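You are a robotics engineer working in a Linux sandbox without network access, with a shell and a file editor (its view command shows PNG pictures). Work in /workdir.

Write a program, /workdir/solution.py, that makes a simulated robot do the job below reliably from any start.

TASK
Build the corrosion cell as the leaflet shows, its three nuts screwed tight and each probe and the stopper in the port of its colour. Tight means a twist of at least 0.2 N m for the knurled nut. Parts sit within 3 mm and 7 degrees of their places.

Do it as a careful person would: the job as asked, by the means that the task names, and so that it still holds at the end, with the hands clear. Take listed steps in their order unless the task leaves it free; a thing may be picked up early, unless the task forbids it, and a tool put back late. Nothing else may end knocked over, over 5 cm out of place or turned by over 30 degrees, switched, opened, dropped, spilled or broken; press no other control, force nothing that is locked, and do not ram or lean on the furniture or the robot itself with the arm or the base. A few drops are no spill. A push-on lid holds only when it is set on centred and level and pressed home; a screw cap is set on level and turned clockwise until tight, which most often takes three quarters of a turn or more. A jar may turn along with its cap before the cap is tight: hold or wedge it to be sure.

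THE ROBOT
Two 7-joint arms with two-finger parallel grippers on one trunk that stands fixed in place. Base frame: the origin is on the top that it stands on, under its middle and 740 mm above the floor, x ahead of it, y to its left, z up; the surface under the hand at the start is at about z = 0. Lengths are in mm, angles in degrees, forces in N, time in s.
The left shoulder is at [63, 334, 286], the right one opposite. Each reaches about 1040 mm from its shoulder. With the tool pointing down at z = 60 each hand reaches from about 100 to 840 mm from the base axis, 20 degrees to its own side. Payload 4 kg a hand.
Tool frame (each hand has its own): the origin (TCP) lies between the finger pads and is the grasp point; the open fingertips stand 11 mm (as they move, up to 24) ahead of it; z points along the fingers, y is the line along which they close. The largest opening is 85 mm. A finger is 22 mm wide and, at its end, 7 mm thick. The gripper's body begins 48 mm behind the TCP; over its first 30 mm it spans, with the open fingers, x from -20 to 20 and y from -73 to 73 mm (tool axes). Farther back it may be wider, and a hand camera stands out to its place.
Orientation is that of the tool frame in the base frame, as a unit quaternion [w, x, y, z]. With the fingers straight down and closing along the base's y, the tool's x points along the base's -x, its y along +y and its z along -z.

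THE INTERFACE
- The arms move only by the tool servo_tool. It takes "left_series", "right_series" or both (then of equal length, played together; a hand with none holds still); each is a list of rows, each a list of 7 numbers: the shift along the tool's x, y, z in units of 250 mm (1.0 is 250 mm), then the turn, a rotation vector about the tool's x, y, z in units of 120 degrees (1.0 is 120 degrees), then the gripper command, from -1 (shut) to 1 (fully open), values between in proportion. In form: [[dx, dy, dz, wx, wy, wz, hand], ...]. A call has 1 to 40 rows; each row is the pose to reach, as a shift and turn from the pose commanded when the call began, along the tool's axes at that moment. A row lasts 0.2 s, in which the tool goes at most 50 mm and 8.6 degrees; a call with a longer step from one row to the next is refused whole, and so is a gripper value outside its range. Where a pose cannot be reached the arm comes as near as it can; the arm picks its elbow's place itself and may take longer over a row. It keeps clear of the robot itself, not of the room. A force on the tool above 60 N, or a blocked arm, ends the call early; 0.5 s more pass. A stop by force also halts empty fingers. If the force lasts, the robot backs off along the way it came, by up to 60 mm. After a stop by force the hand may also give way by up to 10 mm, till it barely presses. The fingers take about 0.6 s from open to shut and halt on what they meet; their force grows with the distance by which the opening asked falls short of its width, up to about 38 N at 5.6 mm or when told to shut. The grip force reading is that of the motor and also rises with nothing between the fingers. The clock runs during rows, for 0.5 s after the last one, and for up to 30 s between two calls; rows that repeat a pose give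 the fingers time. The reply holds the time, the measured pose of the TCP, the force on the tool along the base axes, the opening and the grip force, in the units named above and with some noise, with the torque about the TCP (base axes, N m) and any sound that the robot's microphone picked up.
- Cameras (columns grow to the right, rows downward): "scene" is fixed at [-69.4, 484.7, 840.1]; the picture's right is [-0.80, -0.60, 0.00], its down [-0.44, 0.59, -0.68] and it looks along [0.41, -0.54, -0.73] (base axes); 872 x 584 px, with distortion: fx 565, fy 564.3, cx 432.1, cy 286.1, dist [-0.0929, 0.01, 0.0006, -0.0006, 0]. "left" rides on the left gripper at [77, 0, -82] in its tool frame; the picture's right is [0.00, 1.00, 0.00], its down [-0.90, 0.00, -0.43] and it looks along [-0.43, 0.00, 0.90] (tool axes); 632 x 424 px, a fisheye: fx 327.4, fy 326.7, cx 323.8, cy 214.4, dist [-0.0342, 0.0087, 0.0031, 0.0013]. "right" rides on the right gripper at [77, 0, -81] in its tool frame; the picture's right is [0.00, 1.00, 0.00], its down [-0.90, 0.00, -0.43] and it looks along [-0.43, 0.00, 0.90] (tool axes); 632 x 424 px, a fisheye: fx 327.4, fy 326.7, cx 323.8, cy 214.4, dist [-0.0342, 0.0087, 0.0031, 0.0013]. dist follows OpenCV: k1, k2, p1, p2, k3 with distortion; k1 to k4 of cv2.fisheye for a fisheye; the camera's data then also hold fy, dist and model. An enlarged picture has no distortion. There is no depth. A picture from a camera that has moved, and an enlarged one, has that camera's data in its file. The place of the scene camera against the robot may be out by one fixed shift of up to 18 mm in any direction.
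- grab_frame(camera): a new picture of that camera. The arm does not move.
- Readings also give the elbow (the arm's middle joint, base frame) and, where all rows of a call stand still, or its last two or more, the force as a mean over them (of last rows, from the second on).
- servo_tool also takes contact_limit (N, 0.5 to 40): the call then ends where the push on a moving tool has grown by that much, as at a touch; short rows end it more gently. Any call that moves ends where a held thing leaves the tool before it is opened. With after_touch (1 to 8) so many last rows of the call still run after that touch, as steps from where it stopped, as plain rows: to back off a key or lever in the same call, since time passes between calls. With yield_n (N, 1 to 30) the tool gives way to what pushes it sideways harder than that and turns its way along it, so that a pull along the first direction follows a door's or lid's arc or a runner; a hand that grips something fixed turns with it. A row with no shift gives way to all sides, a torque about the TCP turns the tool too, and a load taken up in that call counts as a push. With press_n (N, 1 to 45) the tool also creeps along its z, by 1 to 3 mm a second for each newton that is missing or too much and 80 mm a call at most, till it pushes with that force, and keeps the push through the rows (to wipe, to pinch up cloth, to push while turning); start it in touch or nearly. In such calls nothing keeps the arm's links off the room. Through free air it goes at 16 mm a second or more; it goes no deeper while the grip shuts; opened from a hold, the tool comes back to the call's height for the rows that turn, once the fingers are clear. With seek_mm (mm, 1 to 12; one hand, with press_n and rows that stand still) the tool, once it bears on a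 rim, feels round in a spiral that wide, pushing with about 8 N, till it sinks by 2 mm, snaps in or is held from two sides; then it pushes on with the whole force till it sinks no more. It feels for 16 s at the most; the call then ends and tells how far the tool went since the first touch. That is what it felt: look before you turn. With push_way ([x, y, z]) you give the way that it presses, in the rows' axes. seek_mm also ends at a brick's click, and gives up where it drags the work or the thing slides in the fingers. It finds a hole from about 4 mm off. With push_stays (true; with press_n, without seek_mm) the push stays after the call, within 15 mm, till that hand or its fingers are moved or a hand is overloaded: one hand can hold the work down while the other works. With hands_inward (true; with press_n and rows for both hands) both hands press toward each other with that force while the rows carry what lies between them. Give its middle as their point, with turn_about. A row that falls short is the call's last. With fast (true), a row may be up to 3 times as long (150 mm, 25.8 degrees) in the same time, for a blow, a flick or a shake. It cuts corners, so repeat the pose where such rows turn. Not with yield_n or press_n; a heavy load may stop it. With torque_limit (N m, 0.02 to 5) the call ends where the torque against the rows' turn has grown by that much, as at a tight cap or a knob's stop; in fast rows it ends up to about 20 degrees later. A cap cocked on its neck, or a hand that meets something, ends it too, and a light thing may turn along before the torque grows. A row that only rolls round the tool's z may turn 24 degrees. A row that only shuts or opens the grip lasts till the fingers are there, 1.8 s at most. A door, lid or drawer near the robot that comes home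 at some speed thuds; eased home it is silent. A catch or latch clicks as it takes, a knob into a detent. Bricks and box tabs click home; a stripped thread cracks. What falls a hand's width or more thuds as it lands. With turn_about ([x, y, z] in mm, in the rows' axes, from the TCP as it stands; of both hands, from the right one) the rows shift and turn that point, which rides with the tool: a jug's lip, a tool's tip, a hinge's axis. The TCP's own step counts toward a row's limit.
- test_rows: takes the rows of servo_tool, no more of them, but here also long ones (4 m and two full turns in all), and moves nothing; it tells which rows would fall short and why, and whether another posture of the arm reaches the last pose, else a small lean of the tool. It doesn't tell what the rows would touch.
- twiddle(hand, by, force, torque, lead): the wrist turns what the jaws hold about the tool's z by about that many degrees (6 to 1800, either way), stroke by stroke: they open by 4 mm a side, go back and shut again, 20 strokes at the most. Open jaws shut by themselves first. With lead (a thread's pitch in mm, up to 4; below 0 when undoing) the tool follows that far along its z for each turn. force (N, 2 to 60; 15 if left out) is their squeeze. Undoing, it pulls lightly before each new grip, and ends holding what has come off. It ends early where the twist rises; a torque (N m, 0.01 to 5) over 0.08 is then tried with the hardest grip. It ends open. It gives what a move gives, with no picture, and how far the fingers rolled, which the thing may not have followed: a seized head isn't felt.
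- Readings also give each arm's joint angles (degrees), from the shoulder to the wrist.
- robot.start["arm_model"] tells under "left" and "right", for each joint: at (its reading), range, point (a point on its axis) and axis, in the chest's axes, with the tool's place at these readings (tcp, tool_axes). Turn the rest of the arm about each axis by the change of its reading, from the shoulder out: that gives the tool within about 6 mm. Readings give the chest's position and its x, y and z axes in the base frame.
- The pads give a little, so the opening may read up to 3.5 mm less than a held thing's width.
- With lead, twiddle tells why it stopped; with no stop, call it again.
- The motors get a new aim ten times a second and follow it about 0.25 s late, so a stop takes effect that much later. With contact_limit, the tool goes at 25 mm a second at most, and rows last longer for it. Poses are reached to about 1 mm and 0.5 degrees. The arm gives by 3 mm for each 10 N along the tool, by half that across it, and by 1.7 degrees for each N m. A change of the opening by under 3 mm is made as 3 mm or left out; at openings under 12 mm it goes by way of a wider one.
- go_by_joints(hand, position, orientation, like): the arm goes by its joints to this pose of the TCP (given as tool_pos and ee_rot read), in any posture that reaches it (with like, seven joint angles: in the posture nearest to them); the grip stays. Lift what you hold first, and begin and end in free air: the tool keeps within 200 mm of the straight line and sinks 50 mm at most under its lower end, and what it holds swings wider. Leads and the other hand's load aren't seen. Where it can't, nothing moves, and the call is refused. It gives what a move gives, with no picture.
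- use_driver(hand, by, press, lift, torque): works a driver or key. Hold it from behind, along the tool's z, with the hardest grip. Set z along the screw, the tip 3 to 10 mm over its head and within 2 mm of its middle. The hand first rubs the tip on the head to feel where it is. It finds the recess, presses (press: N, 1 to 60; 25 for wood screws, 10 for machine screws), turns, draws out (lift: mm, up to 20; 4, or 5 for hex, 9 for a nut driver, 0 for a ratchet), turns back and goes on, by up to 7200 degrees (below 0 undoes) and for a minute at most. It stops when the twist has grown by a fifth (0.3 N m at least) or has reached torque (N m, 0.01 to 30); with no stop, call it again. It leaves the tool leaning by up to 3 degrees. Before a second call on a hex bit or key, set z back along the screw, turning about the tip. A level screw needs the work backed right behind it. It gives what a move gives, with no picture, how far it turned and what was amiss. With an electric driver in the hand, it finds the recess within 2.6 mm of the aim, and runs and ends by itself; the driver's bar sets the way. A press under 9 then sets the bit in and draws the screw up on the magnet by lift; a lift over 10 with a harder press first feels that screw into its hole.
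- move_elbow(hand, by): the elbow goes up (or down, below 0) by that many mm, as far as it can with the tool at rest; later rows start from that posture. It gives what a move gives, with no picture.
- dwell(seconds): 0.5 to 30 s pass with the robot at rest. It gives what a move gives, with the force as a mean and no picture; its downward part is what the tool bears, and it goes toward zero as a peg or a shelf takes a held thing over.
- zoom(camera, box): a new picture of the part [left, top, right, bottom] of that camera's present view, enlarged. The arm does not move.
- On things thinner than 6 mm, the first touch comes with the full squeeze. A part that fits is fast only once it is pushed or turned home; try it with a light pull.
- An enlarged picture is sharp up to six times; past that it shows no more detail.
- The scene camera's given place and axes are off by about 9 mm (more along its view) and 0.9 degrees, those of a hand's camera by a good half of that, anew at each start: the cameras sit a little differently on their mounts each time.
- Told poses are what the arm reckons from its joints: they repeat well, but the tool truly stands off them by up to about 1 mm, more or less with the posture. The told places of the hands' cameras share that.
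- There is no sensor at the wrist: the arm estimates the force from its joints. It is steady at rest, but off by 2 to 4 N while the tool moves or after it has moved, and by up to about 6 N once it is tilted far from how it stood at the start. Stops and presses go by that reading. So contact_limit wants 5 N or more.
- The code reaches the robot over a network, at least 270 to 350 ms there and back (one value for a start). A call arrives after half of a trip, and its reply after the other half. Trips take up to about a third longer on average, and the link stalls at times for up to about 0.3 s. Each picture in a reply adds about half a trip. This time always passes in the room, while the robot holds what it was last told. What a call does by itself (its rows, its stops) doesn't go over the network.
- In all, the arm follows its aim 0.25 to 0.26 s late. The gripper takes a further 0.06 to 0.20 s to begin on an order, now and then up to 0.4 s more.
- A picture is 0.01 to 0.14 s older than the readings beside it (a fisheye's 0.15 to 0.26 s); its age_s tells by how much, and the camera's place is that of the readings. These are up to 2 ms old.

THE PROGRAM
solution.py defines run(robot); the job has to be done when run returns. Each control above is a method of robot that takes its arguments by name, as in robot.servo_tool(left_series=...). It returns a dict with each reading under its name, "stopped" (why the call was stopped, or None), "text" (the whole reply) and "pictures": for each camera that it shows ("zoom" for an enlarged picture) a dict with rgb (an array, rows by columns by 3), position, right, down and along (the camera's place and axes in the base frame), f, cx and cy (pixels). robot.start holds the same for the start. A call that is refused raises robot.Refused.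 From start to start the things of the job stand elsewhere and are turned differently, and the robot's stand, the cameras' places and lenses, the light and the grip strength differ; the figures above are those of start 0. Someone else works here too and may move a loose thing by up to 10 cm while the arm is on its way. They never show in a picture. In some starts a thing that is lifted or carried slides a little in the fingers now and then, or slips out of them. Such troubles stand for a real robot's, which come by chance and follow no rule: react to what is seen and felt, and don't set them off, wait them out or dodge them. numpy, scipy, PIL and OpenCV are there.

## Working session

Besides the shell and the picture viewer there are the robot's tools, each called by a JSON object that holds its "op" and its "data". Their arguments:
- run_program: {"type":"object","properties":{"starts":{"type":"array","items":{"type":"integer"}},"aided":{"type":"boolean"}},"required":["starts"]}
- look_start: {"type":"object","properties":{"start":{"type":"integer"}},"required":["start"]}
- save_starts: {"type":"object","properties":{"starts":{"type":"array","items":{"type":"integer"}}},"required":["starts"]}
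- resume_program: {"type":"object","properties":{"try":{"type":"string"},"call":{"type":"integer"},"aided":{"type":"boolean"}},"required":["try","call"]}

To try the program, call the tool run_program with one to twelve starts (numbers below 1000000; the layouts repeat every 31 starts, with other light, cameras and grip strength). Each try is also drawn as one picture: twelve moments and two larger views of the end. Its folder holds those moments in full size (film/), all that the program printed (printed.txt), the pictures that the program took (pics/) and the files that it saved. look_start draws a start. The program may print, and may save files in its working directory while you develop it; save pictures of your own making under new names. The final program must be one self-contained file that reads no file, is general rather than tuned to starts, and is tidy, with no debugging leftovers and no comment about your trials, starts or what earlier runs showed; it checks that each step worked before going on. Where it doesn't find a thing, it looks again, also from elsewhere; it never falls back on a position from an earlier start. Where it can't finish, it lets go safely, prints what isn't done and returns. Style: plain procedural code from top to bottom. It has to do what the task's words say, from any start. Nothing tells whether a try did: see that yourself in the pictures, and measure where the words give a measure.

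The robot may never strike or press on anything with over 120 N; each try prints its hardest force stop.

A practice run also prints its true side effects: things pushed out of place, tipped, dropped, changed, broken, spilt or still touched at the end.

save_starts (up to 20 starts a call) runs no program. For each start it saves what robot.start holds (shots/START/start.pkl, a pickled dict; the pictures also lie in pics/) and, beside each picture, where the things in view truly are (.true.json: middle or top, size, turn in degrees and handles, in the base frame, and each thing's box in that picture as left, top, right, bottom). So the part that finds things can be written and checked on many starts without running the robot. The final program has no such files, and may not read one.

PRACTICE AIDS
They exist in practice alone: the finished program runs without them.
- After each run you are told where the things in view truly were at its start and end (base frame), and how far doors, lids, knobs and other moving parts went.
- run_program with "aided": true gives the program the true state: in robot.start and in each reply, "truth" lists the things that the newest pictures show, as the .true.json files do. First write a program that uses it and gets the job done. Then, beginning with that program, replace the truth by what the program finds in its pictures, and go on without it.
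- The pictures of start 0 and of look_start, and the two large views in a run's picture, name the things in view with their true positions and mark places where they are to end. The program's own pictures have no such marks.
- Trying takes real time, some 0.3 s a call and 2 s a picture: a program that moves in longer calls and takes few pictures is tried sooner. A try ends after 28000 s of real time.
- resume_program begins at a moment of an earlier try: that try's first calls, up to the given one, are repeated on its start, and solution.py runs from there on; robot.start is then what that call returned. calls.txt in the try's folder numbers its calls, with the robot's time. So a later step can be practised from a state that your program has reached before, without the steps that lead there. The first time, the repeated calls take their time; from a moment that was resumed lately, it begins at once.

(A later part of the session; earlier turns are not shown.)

```bash
cd /workdir && cat src/p0_head.py src/p1_motion.py
```

```text
"""Builds the corrosion cell: disc, cap, tube, lid, three nuts, then the probes and the stopper.

Lengths are in mm and angles in degrees, in the base frame unless noted. A hand's heading is the
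bearing of its camera side; its lean tips the wrist toward that side. A thing's place is the middle
of its foot (for a probe, of the foot of its handle).
"""
import itertools
import math
from types import SimpleNamespace

import cv2
import numpy as np
from scipy import ndimage
from scipy.optimize import least_squares
from scipy.spatial import ConvexHull
from scipy.spatial.transform import Rotation

# The robot.
HANDS = ("left", "right")
SIDE = {"left": 1, "right": -1}
SHOULDER = {"left": np.array([60.0, 330.0, 286.0]), "right": np.array([60.0, -330.0, 286.0])}
UPPER_ARM, FOREARM, FOREARM_RADIUS, WRIST_TO_TCP = 420.8, 314.3, 45.0, 309.4
CAMERA_PLACE = np.array([77.0, 0.0, -81.7])
CAMERA_AXES = Rotation.from_matrix([[0, -0.9026, -0.4305], [1, 0, 0], [0, -0.4305, 0.9026]]).as_matrix()
UP = np.array([0.0, 0.0, 1.0])
TRAVEL_HEIGHT, HOVER = 330.0, 120.0
OUT_OF_REACH = "out of reach"
NUDGES = ((0, 0), (0, 0), (1.5, 0), (-1.5, 0), (0, 1.5), (0, -1.5), (3, 0), (-3, 0))
HEADINGS = np.arange(-180.0, 180.0, 10.0)
LEANS, TIPPING_LEANS = (0, 8, -8, 15, -15, 25, -25, 35, -35, 45, -45, -55), range(-75, 50, 5)
SKEWS = {"disc": (90,), "tube": (90,), "probe": (0, 20, -20, 40, -40), "cap": (90, 30, -30, 60, -60), "nut": (90, 30, -30, 60, -60)}
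SWEEPS = ((340, 0), (260, 60), (480, -60))
MAP_STEP = 3.0
MAP_X, MAP_Y = np.arange(-150.0, 750.0, MAP_STEP), np.arange(-675.0, 720.0, MAP_STEP)

# The kit. width: between the pads; gap: from the foot up to the fingertips; wall: from the axis to the grip;
# slant: the most that the fingers may stand off the axis; lies: the tilts at which it rests and can be told apart.
SHAPES = {
    "disc": SimpleNamespace(radius=19.65, height=14.0, width=40.0, gap=5.0, wall=0.0, slant=100, lies=(0, 90)),
    "cap": SimpleNamespace(radius=25.8, height=12.0, width=51.5, gap=3.0, wall=0.0, slant=180, lies=(0, 90, 180)),
    "tube": SimpleNamespace(radius=55.2, height=80.0, width=5.0, gap=56.0, wall=52.6, slant=37, lies=(0, 90)),
    "lid": SimpleNamespace(radius=83.4, height=30.0, width=27.3, gap=14.0, wall=0.0, slant=55, lies=(0,)),
    "nut": SimpleNamespace(radius=12.9, height=16.0, width=26.5, gap=3.0, wall=0.0, slant=180, lies=(0, 90, 180)),
    "probe": SimpleNamespace(radius=8.15, height=26.0, width=16.8, gap=5.0, wall=0.0, slant=100, lies=(0, 90)),
}
SEAT_HEIGHT = {"disc": 14.0, "cap": 19.0, "tube": 14.0, "lid": 94.0, "nut": 110.0}
ENTRY = {"disc": 4.0, "cap": 9.0, "tube": 12.0, "lid": 27.0, "nut": 11.0}
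PITCH, THREAD, TIGHT = 1.0, 6.0, 0.2
RIM_PRESS, FIRM_GRIP = 45.0, 35.0  # In N.
PLATE_HALF, PLATE_TOP, RING_RADIUS, RING_TOP = 85.0, 14.0, 24.7, 17.3
STUD_RADIUS, STUD_BEARINGS, STUD_TOP = 68.5, (90.0, 200.0, 340.0), 121.0
LID_THICKNESS, LID_FLAT, BOSS_RADIUS, PORT_RADIUS = 10.0, 65.8, 13.5, 35.9
PAINT_RADIUS, PAINT_RISE, STUD_HOLE, TUBE_BORE = 12.3, 1.7, 3.4, 50.1
HUB_RADIUS, HUB_HEIGHT, ROD_RADIUS = 6.5, 5.0, 3.3
BORES = {"cap": 11.9, "nut": 3.0}
RECESSES = {"cap": ((21.1, 0.0), (11.9, 10.0)), "nut": ((3.4, 0.0),)}  # The rings seen from below: radius and height.
HOLDER_HALF, HOLDER_TOP = (82.0, 50.3), 100.0
LEAFLET_HALF, LEAFLET_DEPTH, LEAFLET_TOP = 210.0, 145.0, 264.0
FIXTURES = ("leaflet", "base", "holder")
NUTS = ("first nut", "second nut", "third nut")
# In the leaflet's order: colour, length of rod under the handle, bearing of the port on the lid (None: the boss).
PROBES = {
    "reference electrode": ("blue", 86.0, None),
    "first graphite electrode": ("red", 62.0, 18.0),
    "second graphite electrode": ("red", 62.0, 162.0),
    "port stopper": ("black", 16.0, 306.0),
    "temperature probe": ("yellow", 54.0, 234.0),
    "gas tube": ("green", 70.0, 90.0),
}

# Colours against the table's: middle and spread of log brightness, log red over green and log blue over green.
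COLOURS = {
    "plate": ((-0.66, 0.03, 0.01), (0.22, 0.04, 0.04)),
    "grey": ((-0.33, 0.01, 0.03), (0.1, 0.03, 0.03)),
    "white": ((0.45, 0.02, -0.02), (0.15, 0.06, 0.06)),
    "cream": ((0.03, 0.04, -0.06), (0.25, 0.025, 0.02)),
    "teal": ((-0.2, -0.11, 0.02), (0.25, 0.04, 0.035)),
    "dark teal": ((-0.55, -0.07, 0.02), (0.25, 0.03, 0.035)),
    "brass": ((0.0, 0.2, -0.62), (0.7, 0.15, 0.2)),
    "orange": ((-0.16, 0.66, -0.87), (0.5, 0.14, 0.25)),
    "red": ((-0.6, 1.1, -0.15), (0.6, 0.35, 0.2)),
    "green": ((-0.8, -0.73, -0.64), (0.6, 0.28, 0.2)),
    "yellow": ((-0.2, 0.24, -1.3), (0.6, 0.12, 0.35)),
    "blue": ((-0.5, -0.38, 0.54), (0.6, 0.22, 0.18)),
    "black": ((-1.25, 0.04, 0.0), (0.35, 0.08, 0.08)),
    "red ring": ((-0.15, 0.55, -0.04), (0.35, 0.2, 0.1)),
    "green ring": ((-0.15, -0.33, -0.3), (0.35, 0.13, 0.13)),
    "yellow ring": ((0.15, 0.17, -0.55), (0.3, 0.12, 0.2)),
}
PAINTS = {"disc": "edge", "cap": "orange", "tube": "teal", "lid": "white", "nut": "brass"}
# The share of a thing's edges that a picture must bear out.
LEAST_SUPPORT = {"base": 0.55, "holder": 0.4, "leaflet": 0.3, "lid": 0.45, "tube": 0.2, "disc": 0.42, "cap": 0.5, "nut": 0.47, "probe": 0.4}
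UPENDED_BONUS = {"cap": -0.05, "nut": 0.12}  # A nut on its head still shows most of an upright one's edges.

state = SimpleNamespace()


class Unfinished(Exception):
    """The job cannot go on."""


# ---------------------------------------------------------------- geometry

def turn(axis, degrees):
    return cv2.Rodrigues(np.asarray(axis, float) * math.radians(degrees))[0]


def rotvec(R):
    return Rotation.from_matrix(R).as_rotvec(degrees=True)


def wrap(degrees):
    return (degrees + 180.0) % 360.0 - 180.0


def bearing(v):
    return math.degrees(math.atan2(v[1], v[0]))


def spoke(degrees):
    """Level unit vectors at these bearings."""
    a = np.radians(degrees)
    return np.stack([np.cos(a), np.sin(a), np.zeros_like(a)], -1)


def apart(a, b):
    """Distance as seen from above."""
    return math.hypot(a[0] - b[0], a[1] - b[1])


def level_with(p, z):
    return np.array([p[0], p[1], z], float)


def circle(radius, z, count):
    return radius * spoke(np.arange(count) * 360.0 / count) + z * UP


def drum(radius, low, high, count):
    return np.vstack([circle(radius, low, count), circle(radius, high, count)])


def lid_rim(z, count):
    return np.maximum(circle(SHAPES["lid"].radius, z, count), [-math.inf, -LID_FLAT, -math.inf])


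def grid(xs, ys, zs):
    return np.stack(np.meshgrid(xs, ys, zs, indexing="ij"), -1).reshape(-1, 3).astype(float)


def new_thing(name, at, yaw=0.0):
    kind = "nut" if name in NUTS else "probe" if name in PROBES else name
    return SimpleNamespace(name=name, kind=kind, at=np.array(at, float), axes=turn(UP, yaw), in_port=False)


def copy_of(thing):
    return SimpleNamespace(**vars(thing))


def yaw_of(thing):
    return bearing(thing.axes[:, 0])


def tilt_of(thing):
    return math.degrees(math.acos(np.clip(thing.axes[2, 2], -1, 1)))


def lie_of(thing):
    """0 for a thing that stands about upright, 180 for one on its head, else 90."""
    return 0 if tilt_of(thing) < 30 else 180 if tilt_of(thing) > 150 else 90


def righting(axis):
    """The small turn that sets an axis straight up, level or straight down, whichever is nearest."""
    nearest = max((UP, -UP, spoke(bearing(axis))), key=lambda way: way @ axis)
    return turn(np.cross(axis, nearest), math.degrees(1))


def on(thing, points):
    """Points given in a thing's own frame, in the base frame."""
    return thing.at + np.asarray(points, float) @ thing.axes.T


def middle_of(thing):
    return on(thing, SHAPES[thing.kind].height / 2 * UP)


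def rod_of(name):
    return PROBES[name][1] if name in PROBES else 0.0


def underside(thing, up=UP):
    """How far down a round thing reaches, but for its rod."""
    shape, cosine = SHAPES[thing.kind], np.clip(thing.axes[:, 2] @ up, -1, 1)
    return thing.at @ up + min(0.0, shape.height * cosine) - shape.radius * math.sqrt(1 - cosine ** 2)


def laid(name, place, tilt, toward=0.0, yaw=None):
    """A thing that rests on a place, with its top tilted toward a bearing."""
    thing = new_thing(name, place, toward if yaw is None else yaw)
    if tilt:
        thing.axes = turn(spoke(toward + 90), tilt) @ thing.axes
        thing.at = thing.at + place - level_with(middle_of(thing), underside(thing))
    return thing


def upended(thing):
    other = copy_of(thing)
    other.at, other.axes = on(thing, SHAPES[thing.kind].height * UP), thing.axes @ turn([0, 1, 0], 180)
    return other
# ---------------------------------------------------------------- moving the arms

def tool_axes(heading, lean=0.0):
    return turn(UP, heading) @ np.diag([1.0, -1.0, -1.0]) @ turn([0, 1, 0], -lean)


def heading_of(R):
    return bearing(R[:, 1]) + 90.0


def fingertip(width):
    """How far the fingertips stand ahead of the TCP at this opening."""
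    return math.sqrt(57.5 ** 2 - (width / 2 - 5.5) ** 2) - 33.0


def wrist_of(hand, p, R):
    """From the shoulder to the wrist, with the tool in that pose."""
    return p - WRIST_TO_TCP * R[:, 2] - SHOULDER[hand]


def twist_of(hand, p, R):
    """The hand's heading against the way in which its arm points."""
    return wrap(heading_of(R) - bearing(wrist_of(hand, p, R)))


def posture(hand, p, R):
    """Joint angles that put the tool there with the elbow up."""
    wrist = wrist_of(hand, p, R)
    d, azimuth = np.linalg.norm(wrist), bearing(wrist)
    a, b = UPPER_ARM, FOREARM
    elbow = math.degrees(math.acos(np.clip((d * d - a * a - b * b) / (2 * a * b), -1, 1)))
    pitch = math.degrees(math.acos(wrist[2] / d) - math.acos(np.clip((a * a + d * d - b * b) / (2 * a * d), -1, 1)))
    M = (turn(UP, azimuth) @ turn([0, 1, 0], pitch + elbow)).T @ R @ turn(UP, 180)
    roll = (bearing(M[:, 2]) + 90) % 180 - 90
    M = turn(UP, -roll) @ M
    bend, spin = math.degrees(math.atan2(M[0, 2], M[2, 2])), math.degrees(math.atan2(M[1, 0], M[1, 1]))
    s = SIDE[hand]
    return np.array([-s * azimuth, pitch, 0.0, elbow, s * roll, bend, s * spin])


def ask(method, **arguments):
    reply = getattr(state.robot, method)(**arguments)
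    if "clock" in reply:
        state.now = reply
    return reply


def tool_pose(hand):
    w, x, y, z = state.now[hand + "_ee_rot"]
    return np.array(state.now[hand + "_tool_pos"], float), Rotation.from_quat([x, y, z, w]).as_matrix()


def track(hand, p, R, sure):
    """Keeps up the estimate of the pose last commanded, from which the next rows count."""
    measured_p, measured_R = tool_pose(hand)
    shift, twist = measured_p - p, rotvec(measured_R @ R.T)
    if not sure or np.linalg.norm(shift) > 1.5 or np.linalg.norm(twist) > 0.8:
        state.aim[hand], state.trust[hand] = (measured_p, measured_R), 1
        return
    n = state.trust[hand] = min(state.trust[hand] + 1, 4)
    state.aim[hand] = (p + shift / n, turn(twist, 1 / n) @ R)


def rows_to(hand, poses):
    p0, R0 = state.aim[hand]
    return np.array([[*(R0.T @ (p - p0) / 250), *(rotvec(R0.T @ R) / 120), state.grip[hand]] for p, R in poses]).tolist()


def play(hand, poses, **options):
    """Goes through the poses, in calls short enough to turn by less than half a turn."""
    for first in range(0, len(poses), 24):
        chunk = poses[first:first + 24]
        reply = ask("servo_tool", **{hand + "_series": rows_to(hand, chunk)}, **options)
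        if OUT_OF_REACH in reply["text"]:
            reply["stopped"] = OUT_OF_REACH
        track(hand, *chunk[-1], sure=not reply["stopped"] and "press_n" not in options)
        if reply["stopped"]:
            break
    return reply


def steps(first, last, step):
    """Poses along the straight line from one pose to another."""
    (p0, R0), (p, R) = first, last
    twist = rotvec(R @ R0.T)
    n = max(1, math.ceil(np.linalg.norm(p - p0) / step), math.ceil(np.linalg.norm(twist) / 7))
    return [(p0 + (p - p0) * k / n, turn(twist, k / n) @ R0) for k in range(1, n + 1)]


def move(hand, p, R=None, step=30.0, **options):
    """Goes straight to a pose. Where the arm falls short, it tries once more with the elbow raised."""
    goal = (p, state.aim[hand][1] if R is None else R)
    reply = play(hand, steps(state.aim[hand], goal, step) + [goal], **options)
    if reply["stopped"] == OUT_OF_REACH and abs(reply[hand + "_joint angles"][2]) > 20:
        ask("move_elbow", hand=hand, by=250)
        track(hand, *goal, sure=False)
        reply = play(hand, steps(state.aim[hand], goal, step) + [goal], **options)
    return reply


def set_opening(hand, width):
    state.grip[hand] = float(np.clip(width / 42.5 - 1, -1, 1))
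    return play(hand, [state.aim[hand]] * 2)


def opening(hand):
    return float(state.now[hand + "_width"])


def around(hand, outward, radius, z, twist=0.0, lean=0.0):
    """A pose in polar terms about the hand's shoulder; outward is the angle away from the other arm."""
    azimuth = outward * SIDE[hand]
    return SHOULDER[hand] * [1, 1, 0] + radius * spoke(azimuth) + z * UP, tool_axes(azimuth + twist, lean)


def swing(hand, p, R):
    """Goes by the joints, which also puts the elbow up again. Both ends must be high in free air."""
    x, y, z, w = Rotation.from_matrix(R).as_quat().tolist()
    try:
        reply = ask("go_by_joints", hand=hand, position=p.tolist(), orientation=[w, x, y, z], like=posture(hand, p, R).tolist())
    except state.robot.Refused:
        return False
    state.trust[hand] = 4
    track(hand, p, R, sure=not reply["stopped"])
    return np.linalg.norm(tool_pose(hand)[0] - p) < 10


def cross(hand, p, R):
    """Swings to a pose; where that is refused, by way of a pose ahead of the shoulder."""
    detours = [around(hand, outward, 380, 400) for outward in (-10, -35, 15)]
    return swing(hand, p, R) or any(swing(hand, *detour) and swing(hand, p, R) for detour in detours)


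def within_reach(hand, p, R):
    """The pose, moved toward or away from the shoulder as far as the arm's length calls for."""
    wrist = wrist_of(hand, p, R)
    radius, (least, most) = math.hypot(wrist[0], wrist[1]), np.sqrt(np.maximum(np.array([260.0, 715.0]) ** 2 - wrist[2] ** 2, 0.0))
    return p + (np.clip(radius, least, most) - radius) * spoke(bearing(wrist)), R


def overhead(hand, p, R):
    """The upright pose at travelling height over a lower one."""
    if p[2] > TRAVEL_HEIGHT - 5:
        return p, R
    return within_reach(hand, level_with(p, TRAVEL_HEIGHT), tool_axes(heading_of(R)))


def rise(hand):
    if state.aim[hand][0][2] < TRAVEL_HEIGHT - 5:
        move(hand, *overhead(hand, *state.aim[hand]), step=40)


def park(hand):
    if not state.parked[hand]:
        rise(hand)
        state.parked[hand] = cross(hand, *around(hand, 40, 350, 420))


def travel(hand, p, R):
    """Takes an empty hand up, over everything on the table and down to the pose. The other arm stands aside."""
    park(HANDS[1 - HANDS.index(hand)])
    rise(hand)
    state.parked[hand] = False
    top = overhead(hand, p, R)
    if not cross(hand, *top):
        return False
    if p[2] < top[0][2]:
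        move(hand, p, R, step=40)
    return np.linalg.norm(tool_pose(hand)[0] - p) < 10


def reaches(hand, p, R):
    """Asks the robot whether a straight line from here ends at that pose."""
    reply = ask("test_rows", **{hand + "_series": rows_to(hand, [(p, R)])})
    return "fall short" not in reply["text"]
```

```bash
cd /workdir && cat src/p5_task.py
```

```text
# ---------------------------------------------------------------- taking, carrying and setting down

def seat_of(name):
    """Where a part belongs, going by the newest sight of the base or the lid."""
    base, lid, kind = state.things["base"], state.things["lid"], state.things[name].kind
    if kind == "probe":
        port = PROBES[name][2]
        at = on(lid, SHAPES["lid"].height * UP if port is None else PORT_RADIUS * spoke(port) + LID_THICKNESS * UP)
    elif kind == "nut":
        at = on(lid, STUD_RADIUS * spoke(state.studs[name]) + (SEAT_HEIGHT[kind] - SEAT_HEIGHT["lid"]) * UP)
    else:
        at = on(base, SEAT_HEIGHT[kind] * UP)
    return as_goal(new_thing(name, at, yaw_of(base)), seat=True)


def is_seated(name):
    thing, seat = state.things[name], seat_of(name)
    aligned = tilt_of(thing) < 4 and (name != "lid" or abs(wrap(yaw_of(thing) - yaw_of(seat))) < 3)
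    return aligned and np.linalg.norm(thing.at - seat.at) < 2.5


def holds(plan):
    return state.grip[plan.hand] == -1 and opening(plan.hand) > 2 and state.now[plan.hand + "_grasp_force"] > 10


def holds_as_planned(plan):
    """Whether the opening is the thing's width. A makeshift grip may turn the thing, so any width will do for it."""
    return holds(plan) and (plan.makeshift or -3.6 < opening(plan.hand) - plan.width < 2.5)


def square_up(hold, kind, grip):
    """Corrects a hold for the pads having centred the thing and set its axis along their faces."""
    axis, pinch = hold.axes[:, 2], (fingertip(grip.width) - 8) * UP
    R = turn(np.cross(axis, axis * [1, 0, 1]), math.degrees(1))
    hold.at, hold.axes = pinch + R @ (hold.at - pinch), R @ hold.axes
    hold.at[1] = -grip.side * SHAPES[kind].wall


def follow(name, hand):
    """Notes a held thing where the tool now has it."""
    thing, (p, R) = state.things[name], tool_pose(hand)
    thing.at, thing.axes = p + R @ state.hold.at, R @ state.hold.axes


def let_go(hand, way):
    set_opening(hand, opening(hand) + 13)
    p, R = state.aim[hand]
    play(hand, steps((p, R), (p + 25 * way, R), 8) + steps((p + 25 * way, R), (p + 110 * way, R), 30))


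def take(name, plan):
    """Looks at a thing from above and from close by, grips it and lifts it. Tells whether it did."""
    thing, hand = state.things[name], plan.hand
    planned = copy_of(thing)
    p, R = grip_pose(thing, plan.take, plan)
    way = way_in(thing.kind, R)
    set_opening(hand, plan.width + plan.play)
    if not travel(hand, p + HOVER * way, R) or not reaches(hand, p, R):
        return False
    for stand_off in (45, 0):
        note("take", name, stand_off)
        seen = sight(name, look(hand), maybe_upended=True)
        as_planned = seen and apart(thing.at, planned.at) < 6 and np.linalg.norm(rotvec(thing.axes @ planned.axes.T)) < 10
        aim = grip_pose(thing, plan.take, plan)[0] + stand_off * way
        if not as_planned or move(hand, aim, R, contact_limit=12)["stopped"]:
            move(hand, p + HOVER * way, R, step=15)
            if not seen:
                find_again(name, hand)
            return False
    set_opening(hand, 0)
    if not holds_as_planned(plan):
        set_opening(hand, max(opening(hand), plan.width) + 13)
        move(hand, p + HOVER * way, R, step=15)
        return False
    note("gripped", name)
    state.hold, thing.in_port = hold_on(thing, *tool_pose(hand)), False
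    if not plan.makeshift:
        square_up(state.hold, thing.kind, plan)
    move(hand, aim + 110 * way, R, step=15)
    return True


def pose_for(plan):
    """The tool's pose that has the held thing at the plan's goal, the lid with its front to the base's front."""
    _, R = pose_at(plan.goal, state.hold, plan.leave, plan)
    if plan.goal.seat and plan.goal.kind == "lid":
        R = turn(UP, yaw_of(plan.goal) - bearing(R @ state.hold.axes[:, 0])) @ R
    return plan.goal.at - R @ state.hold.at, R


def plan_route(name, plan, over_goal, upright):
    """How a held thing passes all others on its way to a pose over its goal: best low, and over the bare table.

    The hand climbs to a first pose, goes from start to end, upright or leaning as it is, and comes down from a last pose.
    It twists either early, from first to start, or late, from end to last.
    """
    hand, shape, here = plan.hand, SHAPES[state.things[name].kind], state.aim[plan.hand]
    leaving, arriving = [tool_axes(heading_of(R)) if upright else R for _, R in (here, over_goal)]
    twist = twist_of(hand, over_goal[0], arriving) - twist_of(hand, here[0], leaving)
    twist = twist if (upright or not plan.lean) and abs(twist) > 40 else 0.0
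    load = state.hold.at + drum(shape.radius, -rod_of(name), shape.height, 16) @ state.hold.axes.T
    boxes, rows = np.vstack([hand_boxes(plan.width), [[load.min(0), load.max(0)]]]), obstacles([name])
    bystanders, lowest, best = obstacles([name, *state.cell]), max(here[0][2], over_goal[0][2]), None
    for z in np.arange(lowest, max(lowest, 370) + 1, 15):
        first, last = within_reach(hand, level_with(here[0], z), leaving), within_reach(hand, level_with(over_goal[0], z), arriving)
        climbs = [steps(low, high, 40) for low, high in ((here, first), (over_goal, last))]
        for early, bow in itertools.product({twist, 0.0}, (0, -70, 70, -140, 140)):
            starts = [(first[0], turn(UP, angle) @ leaving) for angle in np.linspace(0, early, 8)]
            ends = [(last[0], turn(UP, angle) @ arriving) for angle in np.linspace(early - twist, 0, 8)]
            poses = route(hand, starts[-1], ends[0], bow)
            passed = starts + poses + ends + [pose for climb in climbs for pose in climb[len(climb) // 2:]]
            lack = max(0.0, 18 - min(min(room(boxes, *pose, rows), forearm_room(hand, *pose)) for pose in passed))
            cost = lack + z / 50 + abs(bow) / 100 + 0.5 * (early != twist) + 0.4 * overflown(poses, bystanders)
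            if cost < cost_of(best):
                best = SimpleNamespace(first=first, start=starts[-1], end=ends[0], last=last, climbs=upright and plan.lean or z > here[0][2] + 2,
                                       early=early, late=twist - early, bow=bow, lack=lack, cost=cost)
        if best.cost < z / 50 + 0.3:
            break
    note("carry", name, best.cost, best.first[0][2], best.bow, best.early, twist)
    return best


def carry(name, plan):
    """Takes a held thing to a place over its goal. Tells whether it got there."""
    hand, (p, R) = plan.hand, pose_for(plan)
    p = p + max(plan.goal.entry + 50, 110 - plan.goal.at[2]) * way_in(plan.goal.kind, R)
    way = plan_route(name, plan, (p, R), upright=bool(plan.tip))
    if way.lack > 10 and plan.lean and not plan.tip:
        way = min(way, plan_route(name, plan, (p, R), upright=True), key=cost_of)
    going = not (way.climbs and move(hand, *way.first, step=25)["stopped"])
    if going and way.early:
        going = swing(hand, *way.start) and holds(plan)
    going = going and not play(hand, route(hand, state.aim[hand], way.end, way.bow))["stopped"]
    if going and way.late:
        going = swing(hand, *way.last) and holds(plan)
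    if going:
        move(hand, p, R, step=25)
    return going and holds(plan) and np.linalg.norm(tool_pose(hand)[0] - p) < 10


def sight_load(name, plan):
    """Measures anew how a thing sits in the grip and where its seat is. Tells whether both are still there."""
    hand, kind = plan.hand, state.things[name].kind
    view = look(hand)
    follow(name, hand)
    if not holds(plan):
        return False
    if sight_held(name, view):
        state.hold = hold_on(state.things[name], *tool_pose(hand))
    if plan.goal.seat and kind != "lid" and apart(state.things[name].at, plan.goal.at) < 20:
        if not sight_cell(view) and "lid" not in state.cell:
            return False
        plan.goal = seat_of(name)
    return True


def has_caught(name, plan):
    """Whether a thing that was lowered has stopped short of its goal.

    On the table it may come down with one edge first, and a probe whose rod is well in its hole drops the rest of the way.
    """
    thing = state.things[name]
    highest = plan.goal.at[2] + (12 if not plan.goal.entry else 9 if thing.kind == "probe" else 2)
    follow(name, plan.hand)
    note("touch", name, thing.at - plan.goal.at)
    if thing.at[2] > highest:
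        sight_load(name, plan)
    return holds(plan) and thing.at[2] > highest


def set_down(name, plan):
    """Lowers a held thing to its goal by sight and then by touch; where it catches, feels round and tries to the side."""
    thing, hand, entry = state.things[name], plan.hand, plan.goal.entry
    note("over", name)
    if not sight_load(name, plan):
        return False
    for nudge in NUDGES:
        p, R = pose_for(plan)
        move(hand, p + (entry + 10) * UP, R, step=6, contact_limit=12)
        note("enter", name, nudge)
        if not sight_load(name, plan):
            return False
        p, R = pose_for(plan)
        p = p + turn(UP, heading_of(R)) @ [*nudge, 0]
        above = (p + (entry + 8) * UP, R)
        poses = steps(state.aim[hand], above, 3) + [above] + steps(above, (p - 3 * UP, R), 3)
        play(hand, poses + poses[-1:], contact_limit=8)
        caught = has_caught(name, plan)
        if caught and plan.goal.seat and thing.kind != "probe":
            play(hand, [state.aim[hand]] * 2, press_n=8, seek_mm=3, push_way=(R.T @ -UP).tolist())
            caught = has_caught(name, plan)
        if not caught:
            return holds(plan)
        move(hand, state.aim[hand][0] + (plan.goal.at[2] + entry + 10 - thing.at[2]) * UP, step=6)
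    return False


def deliver(name, plan):
    """Carries a held thing to the plan's goal and leaves it there. Tells whether it did; if not, it may still be held."""
    thing, hand = state.things[name], plan.hand
    note("lifted", name)
    arrived = sight_load(name, plan) and carry(name, plan) and set_down(name, plan)
    if holds(plan) and not arrived:
        return False
    follow(name, hand)
    if apart(thing.at, plan.goal.at) < 6:
        thing.at[2], thing.axes = plan.goal.at[2], righting(thing.axes[:, 2]) @ thing.axes
        thing.in_port = plan.goal.seat and name in PROBES
    if arrived:
        let_go(hand, way_in(thing.kind, state.aim[hand][1]))
    note("after", name)
    if plan.makeshift or not (arrived and sight_left(name, look(hand))):
        find_again(name, hand)
    return arrived


def sight_left(name, view):
    """Checks on a thing that the hand has just left, and on the cell that it may stand in."""
    thing = state.things[name]
    if name != "lid" and apart(thing.at, state.things["base"].at) < PLATE_HALF:
        sight_cell(view)
    return stands_in_port(thing, view) if thing.in_port else sight(name, view)


def study_base(hand, heading):
    """Looks at the base from close above, and for it if it is not there, unless the lid hides it."""
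    if apart(state.things["lid"].at, state.things["base"].at) < PLATE_HALF:
        return
    p, R = grip_pose(seat_of("lid"), heading, new_grip("lid"))
    set_opening(hand, 85)
    note("study", "base")
    if travel(hand, p + 90 * UP, R) and not sight_cell(look(hand)):
        before, parts = state.things["base"], {name: state.things.pop(name) for name in state.cell[1:]}
        find_again("base", hand)
        state.things.update(parts)
        move_cell(before)


def put_back(name, plan, origin):
    """Returns a held thing that did not go in to where it was taken from."""
    deliver(name, SimpleNamespace(**{**vars(plan), "leave": plan.take, "tip": 0.0, "goal": as_goal(origin)}))
    if holds(plan):
        raise Unfinished(f"the {name} goes neither to its seat nor back")
    study_base(plan.hand, plan.leave)


def mend_cell(plan):
    """Checks that a fall has not knocked the open cell's topmost part from its seat, and fits that part anew if it has."""
    name = state.cell[-1]
    study_base(plan.hand, plan.leave)
    note("mend", name)
    view = look(plan.hand)
    if not (sight(name, view) and has_its_colour(state.things[name], [view]) and is_seated(name)):
        find_again(name, plan.hand)
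        if not is_seated(name):
            fit_part(state.cell.pop(), fell=True)


def fit_part(name, fell=False):
    """Brings a part to its seat, by way of the table where no one grip does it, and tries again after a mishap."""
    shunned = []
    for _ in range(24):
        plan = plan_move(name, seat_of(name), shunned)
        if not plan:
            raise Unfinished(f"no grip reaches the {name}")
        note("plan", name, plan)
        origin = copy_of(state.things[name])
        if plan.goal.seat and name in ("cap", "tube", "lid") and apart(origin.at, plan.goal.at) > SHAPES[name].radius + 20:
            if fell:
                mend_cell(plan)
                fell = False
                continue
            if name == "lid":
                study_base(plan.hand, plan.leave)  # The lid will hide it.
                plan.goal = seat_of(name)
        if take(name, plan):
            arrived = deliver(name, plan)
            if arrived and is_seated(name):
                state.cell.append(name)
                return
            fell = fell or not (arrived or holds(plan))
            if holds(plan):
                put_back(name, plan, origin)
        shunned = shunned + [plan] if apart(origin.at, state.things[name].at) < 6 else []
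    raise Unfinished(f"the {name} does not go to its seat")


# ---------------------------------------------------------------- the nuts

def stroke(hand, back, forth=0.0, sink=0.0):
    """Opens, rolls back, shuts on the nut and turns it clockwise."""
    p, R = state.aim[hand]
    loose = (SHAPES["nut"].width + 10) / 42.5 - 1
    out = np.linspace(0, back, math.ceil(back / 22.5) + 1).tolist() + [back]
    home = np.linspace(0, 1, math.ceil(forth / 22.5) + 1).tolist() + [1.0]
    rows = [[0, 0, 0, 0, 0, -angle / 120, loose] for angle in out]
    rows += [[0, 0, share * sink / 250, 0, 0, (share * forth - back) / 120, -1] for share in home]
    reply = ask("servo_tool", **{hand + "_series": rows})
    state.grip[hand] = -1.0
    track(hand, p + sink * R[:, 2], R @ turn(UP, forth - back), sure=not reply["stopped"])


def view_of_stud(name, hand):
    """A new view of a nut on its stud, with the cell and so the stud measured anew."""
    view = look(hand)
    sight_cell(view)
    state.things[name].at = level_with(seat_of(name).at, state.things[name].at[2])
    return view


def stand_over(name, hand, p, R):
    """Takes the open hand to a place over a nut on its stud, and measures the nut from there."""
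    set_opening(hand, SHAPES["nut"].width + 13)
    if not travel(hand, p + 60 * UP, R):
        raise Unfinished(f"the {hand} arm finds no way to the {name}")
    note("stand", name)
    if not sight(name, view_of_stud(name, hand)):
        raise Unfinished(f"the {name} is not seen on its stud")


def draw_home(hand, p, R):
    """A short stroke with the fingertips resting on the lid, which takes a nut further than a free grip does."""
    move(hand, p, R @ turn(UP, -30))
    move(hand, p - 12 * UP, step=2, contact_limit=8)
    note("home", tool_pose(hand)[0] - p)
    stroke(hand, 0, 60, sink=1.0)
    set_opening(hand, SHAPES["nut"].width + 13)
    move(hand, p, step=4)


def turn_nut(name, stance, degrees, home=False):
    """Turns a nut on its stud, stroke by stroke, and measures its height afterward."""
    nut, hand = state.things[name], stance.hand
    stand_over(name, hand, *grip_pose(nut, stance.heading, stance))
    p, R = grip_pose(nut, stance.heading, stance)
    if move(hand, p, R, contact_limit=12)["stopped"]:
        raise Unfinished(f"the fingers do not get round the {name}")
    count = math.ceil(degrees / (2 * stance.sweep))
    sweep, sink = degrees / count, min(PITCH * degrees / 360, max(0.0, thread_left(name)))
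    for k in range(count):
        stroke(hand, sweep if k else sweep / 2, sweep, sink / count)
        if not holds_as_planned(stance):
            raise Unfinished(f"the {name} is no longer between the fingers")
    weak = state.now[hand + "_grasp_force"] < FIRM_GRIP
    set_opening(hand, SHAPES["nut"].width + 13)
    for _ in range(home * (1 + weak)):
        draw_home(hand, p, R)
    move(hand, state.aim[hand][0] + 60 * UP, step=15)
    nut.at = nut.at - sink * UP
    note("turned", name)
    sight_height(name, view_of_stud(name, hand))


def press_along(hand, shift):
    """Shifts the aim of a tool that presses on a nut's rim. The arm is springy, so the tool lags behind."""
    p, R = state.aim[hand]
    poses = steps((p, R), (p + shift, R), 4)
    return play(hand, poses + poses[-1:] * 2, press_n=RIM_PRESS, push_way=(R.T @ -UP).tolist())


def push_nut(name):
    """Presses the shut fingertips on a nut's rim and pushes it round. Tells whether it is down and bears the twist asked for."""
    nut, push = state.things[name], plan_push(name)
    hand, along = push.hand, spoke(push.way)
    stand_over(name, hand, *rim_pose(nut, push))
    p, R = rim_pose(nut, push)
    set_opening(hand, 0)
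    move(hand, p + 8 * UP, R, step=15)
    move(hand, p - 6 * UP, R, step=2, contact_limit=8)
    reply = press_along(hand, 0 * along)
    start, pushed, slid, twist = tool_pose(hand)[0], 0.0, 0.0, 0.0
    nut.at = nut.at + (start[2] - p[2]) * UP
    note("rim", name, push, start - p, thread_left(name))
    while not reply["stopped"] and twist < 1.4 * TIGHT and slid < 6 and pushed < 40:
        reply = press_along(hand, 4 * along)
        pushed, slid = pushed + 4, (tool_pose(hand)[0] - start) @ along
        twist = max(twist, -along @ reply[hand + "_wrist_force"] * SHAPES["nut"].radius / 1000)
        note("slid", name, pushed, slid, np.array(reply[hand + "_wrist_force"]) @ np.array([along, spoke(push.way + 90), UP]).T)
    if not reply["stopped"]:
        press_along(hand, (slid - pushed) * along)
    move(hand, state.aim[hand][0] + 60 * UP, step=6)
    note("pushed", name, twist)
    return twist >= TIGHT and -THREAD < thread_left(name) < THREAD / 2


def thread_left(name):
    """How far a nut stands above the lid."""
    return state.things[name].at[2] - state.things["lid"].at[2] - LID_THICKNESS


def handiest_nut(stud):
    """Of the nuts that are not on a stud yet, the one that is easiest to bring to this one."""
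    options = []
    for name in [name for name in NUTS if name not in state.studs]:
        state.studs[name] = stud
        plan = plan_move(name, seat_of(name), ())
        del state.studs[name]
        options.append((cost_of(plan) + 30 * bool(plan and not plan.goal.seat), name))
    return min(options)[1]


def fit_nuts():
    """Runs all three nuts down to just short of the lid, so that it is not pulled askew, then tightens them in turn."""
    stances = {}
    for stud in STUD_BEARINGS:
        name = handiest_nut(stud)
        state.studs[name] = stud
        fit_part(name)
        stances[name] = plan_stance(name)
        turn_nut(name, stances[name], 360 * THREAD / PITCH - 120)
    loose = list(state.studs)
    for name in loose:
        turn_nut(name, stances[name], 540)
    for degrees in (180, 720, 720, 720):
        for name in loose:
            turn_nut(name, stances[name], degrees, home=True)
        loose = [name for name in loose if not push_nut(name)]
    if loose:
        print(f"Turned home, but not felt to be tight: {', '.join(loose)}.")


# ---------------------------------------------------------------- the job

def begin(robot):
    state.robot, state.now = robot, robot.start
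    state.aim = {hand: tool_pose(hand) for hand in HANDS}
    state.trust, state.grip = dict.fromkeys(HANDS, 1), dict.fromkeys(HANDS, 1.0)
    state.parked, state.calibrated = dict.fromkeys(HANDS, False), dict.fromkeys(HANDS, False)
    state.mounts = {hand: np.zeros(6) for hand in HANDS}
    state.things, state.cell, state.studs, state.table_tone = {}, ["base"], {}, {}


def clear_hands():
    """Sets down by touch whatever a hand still holds, and takes both hands away."""
    for hand in HANDS:
        if state.grip[hand] == -1 and opening(hand) > 1.5:
            move(hand, level_with(state.aim[hand][0], 20), step=5, contact_limit=8)
            let_go(hand, UP)
    for hand in HANDS:
        park(hand)


def run(robot):
    begin(robot)
    to_do = ["disc", "cap", "tube", "lid", "nuts", *PROBES]
    try:
        survey()
        while to_do:
            if to_do[0] == "nuts":
                fit_nuts()
            else:
                fit_part(to_do[0])
            del to_do[0]
    except (Unfinished, robot.Refused) as trouble:
        print(f"Stopped: {trouble}. Not done: {', '.join(to_do)}.")
    clear_hands()
```

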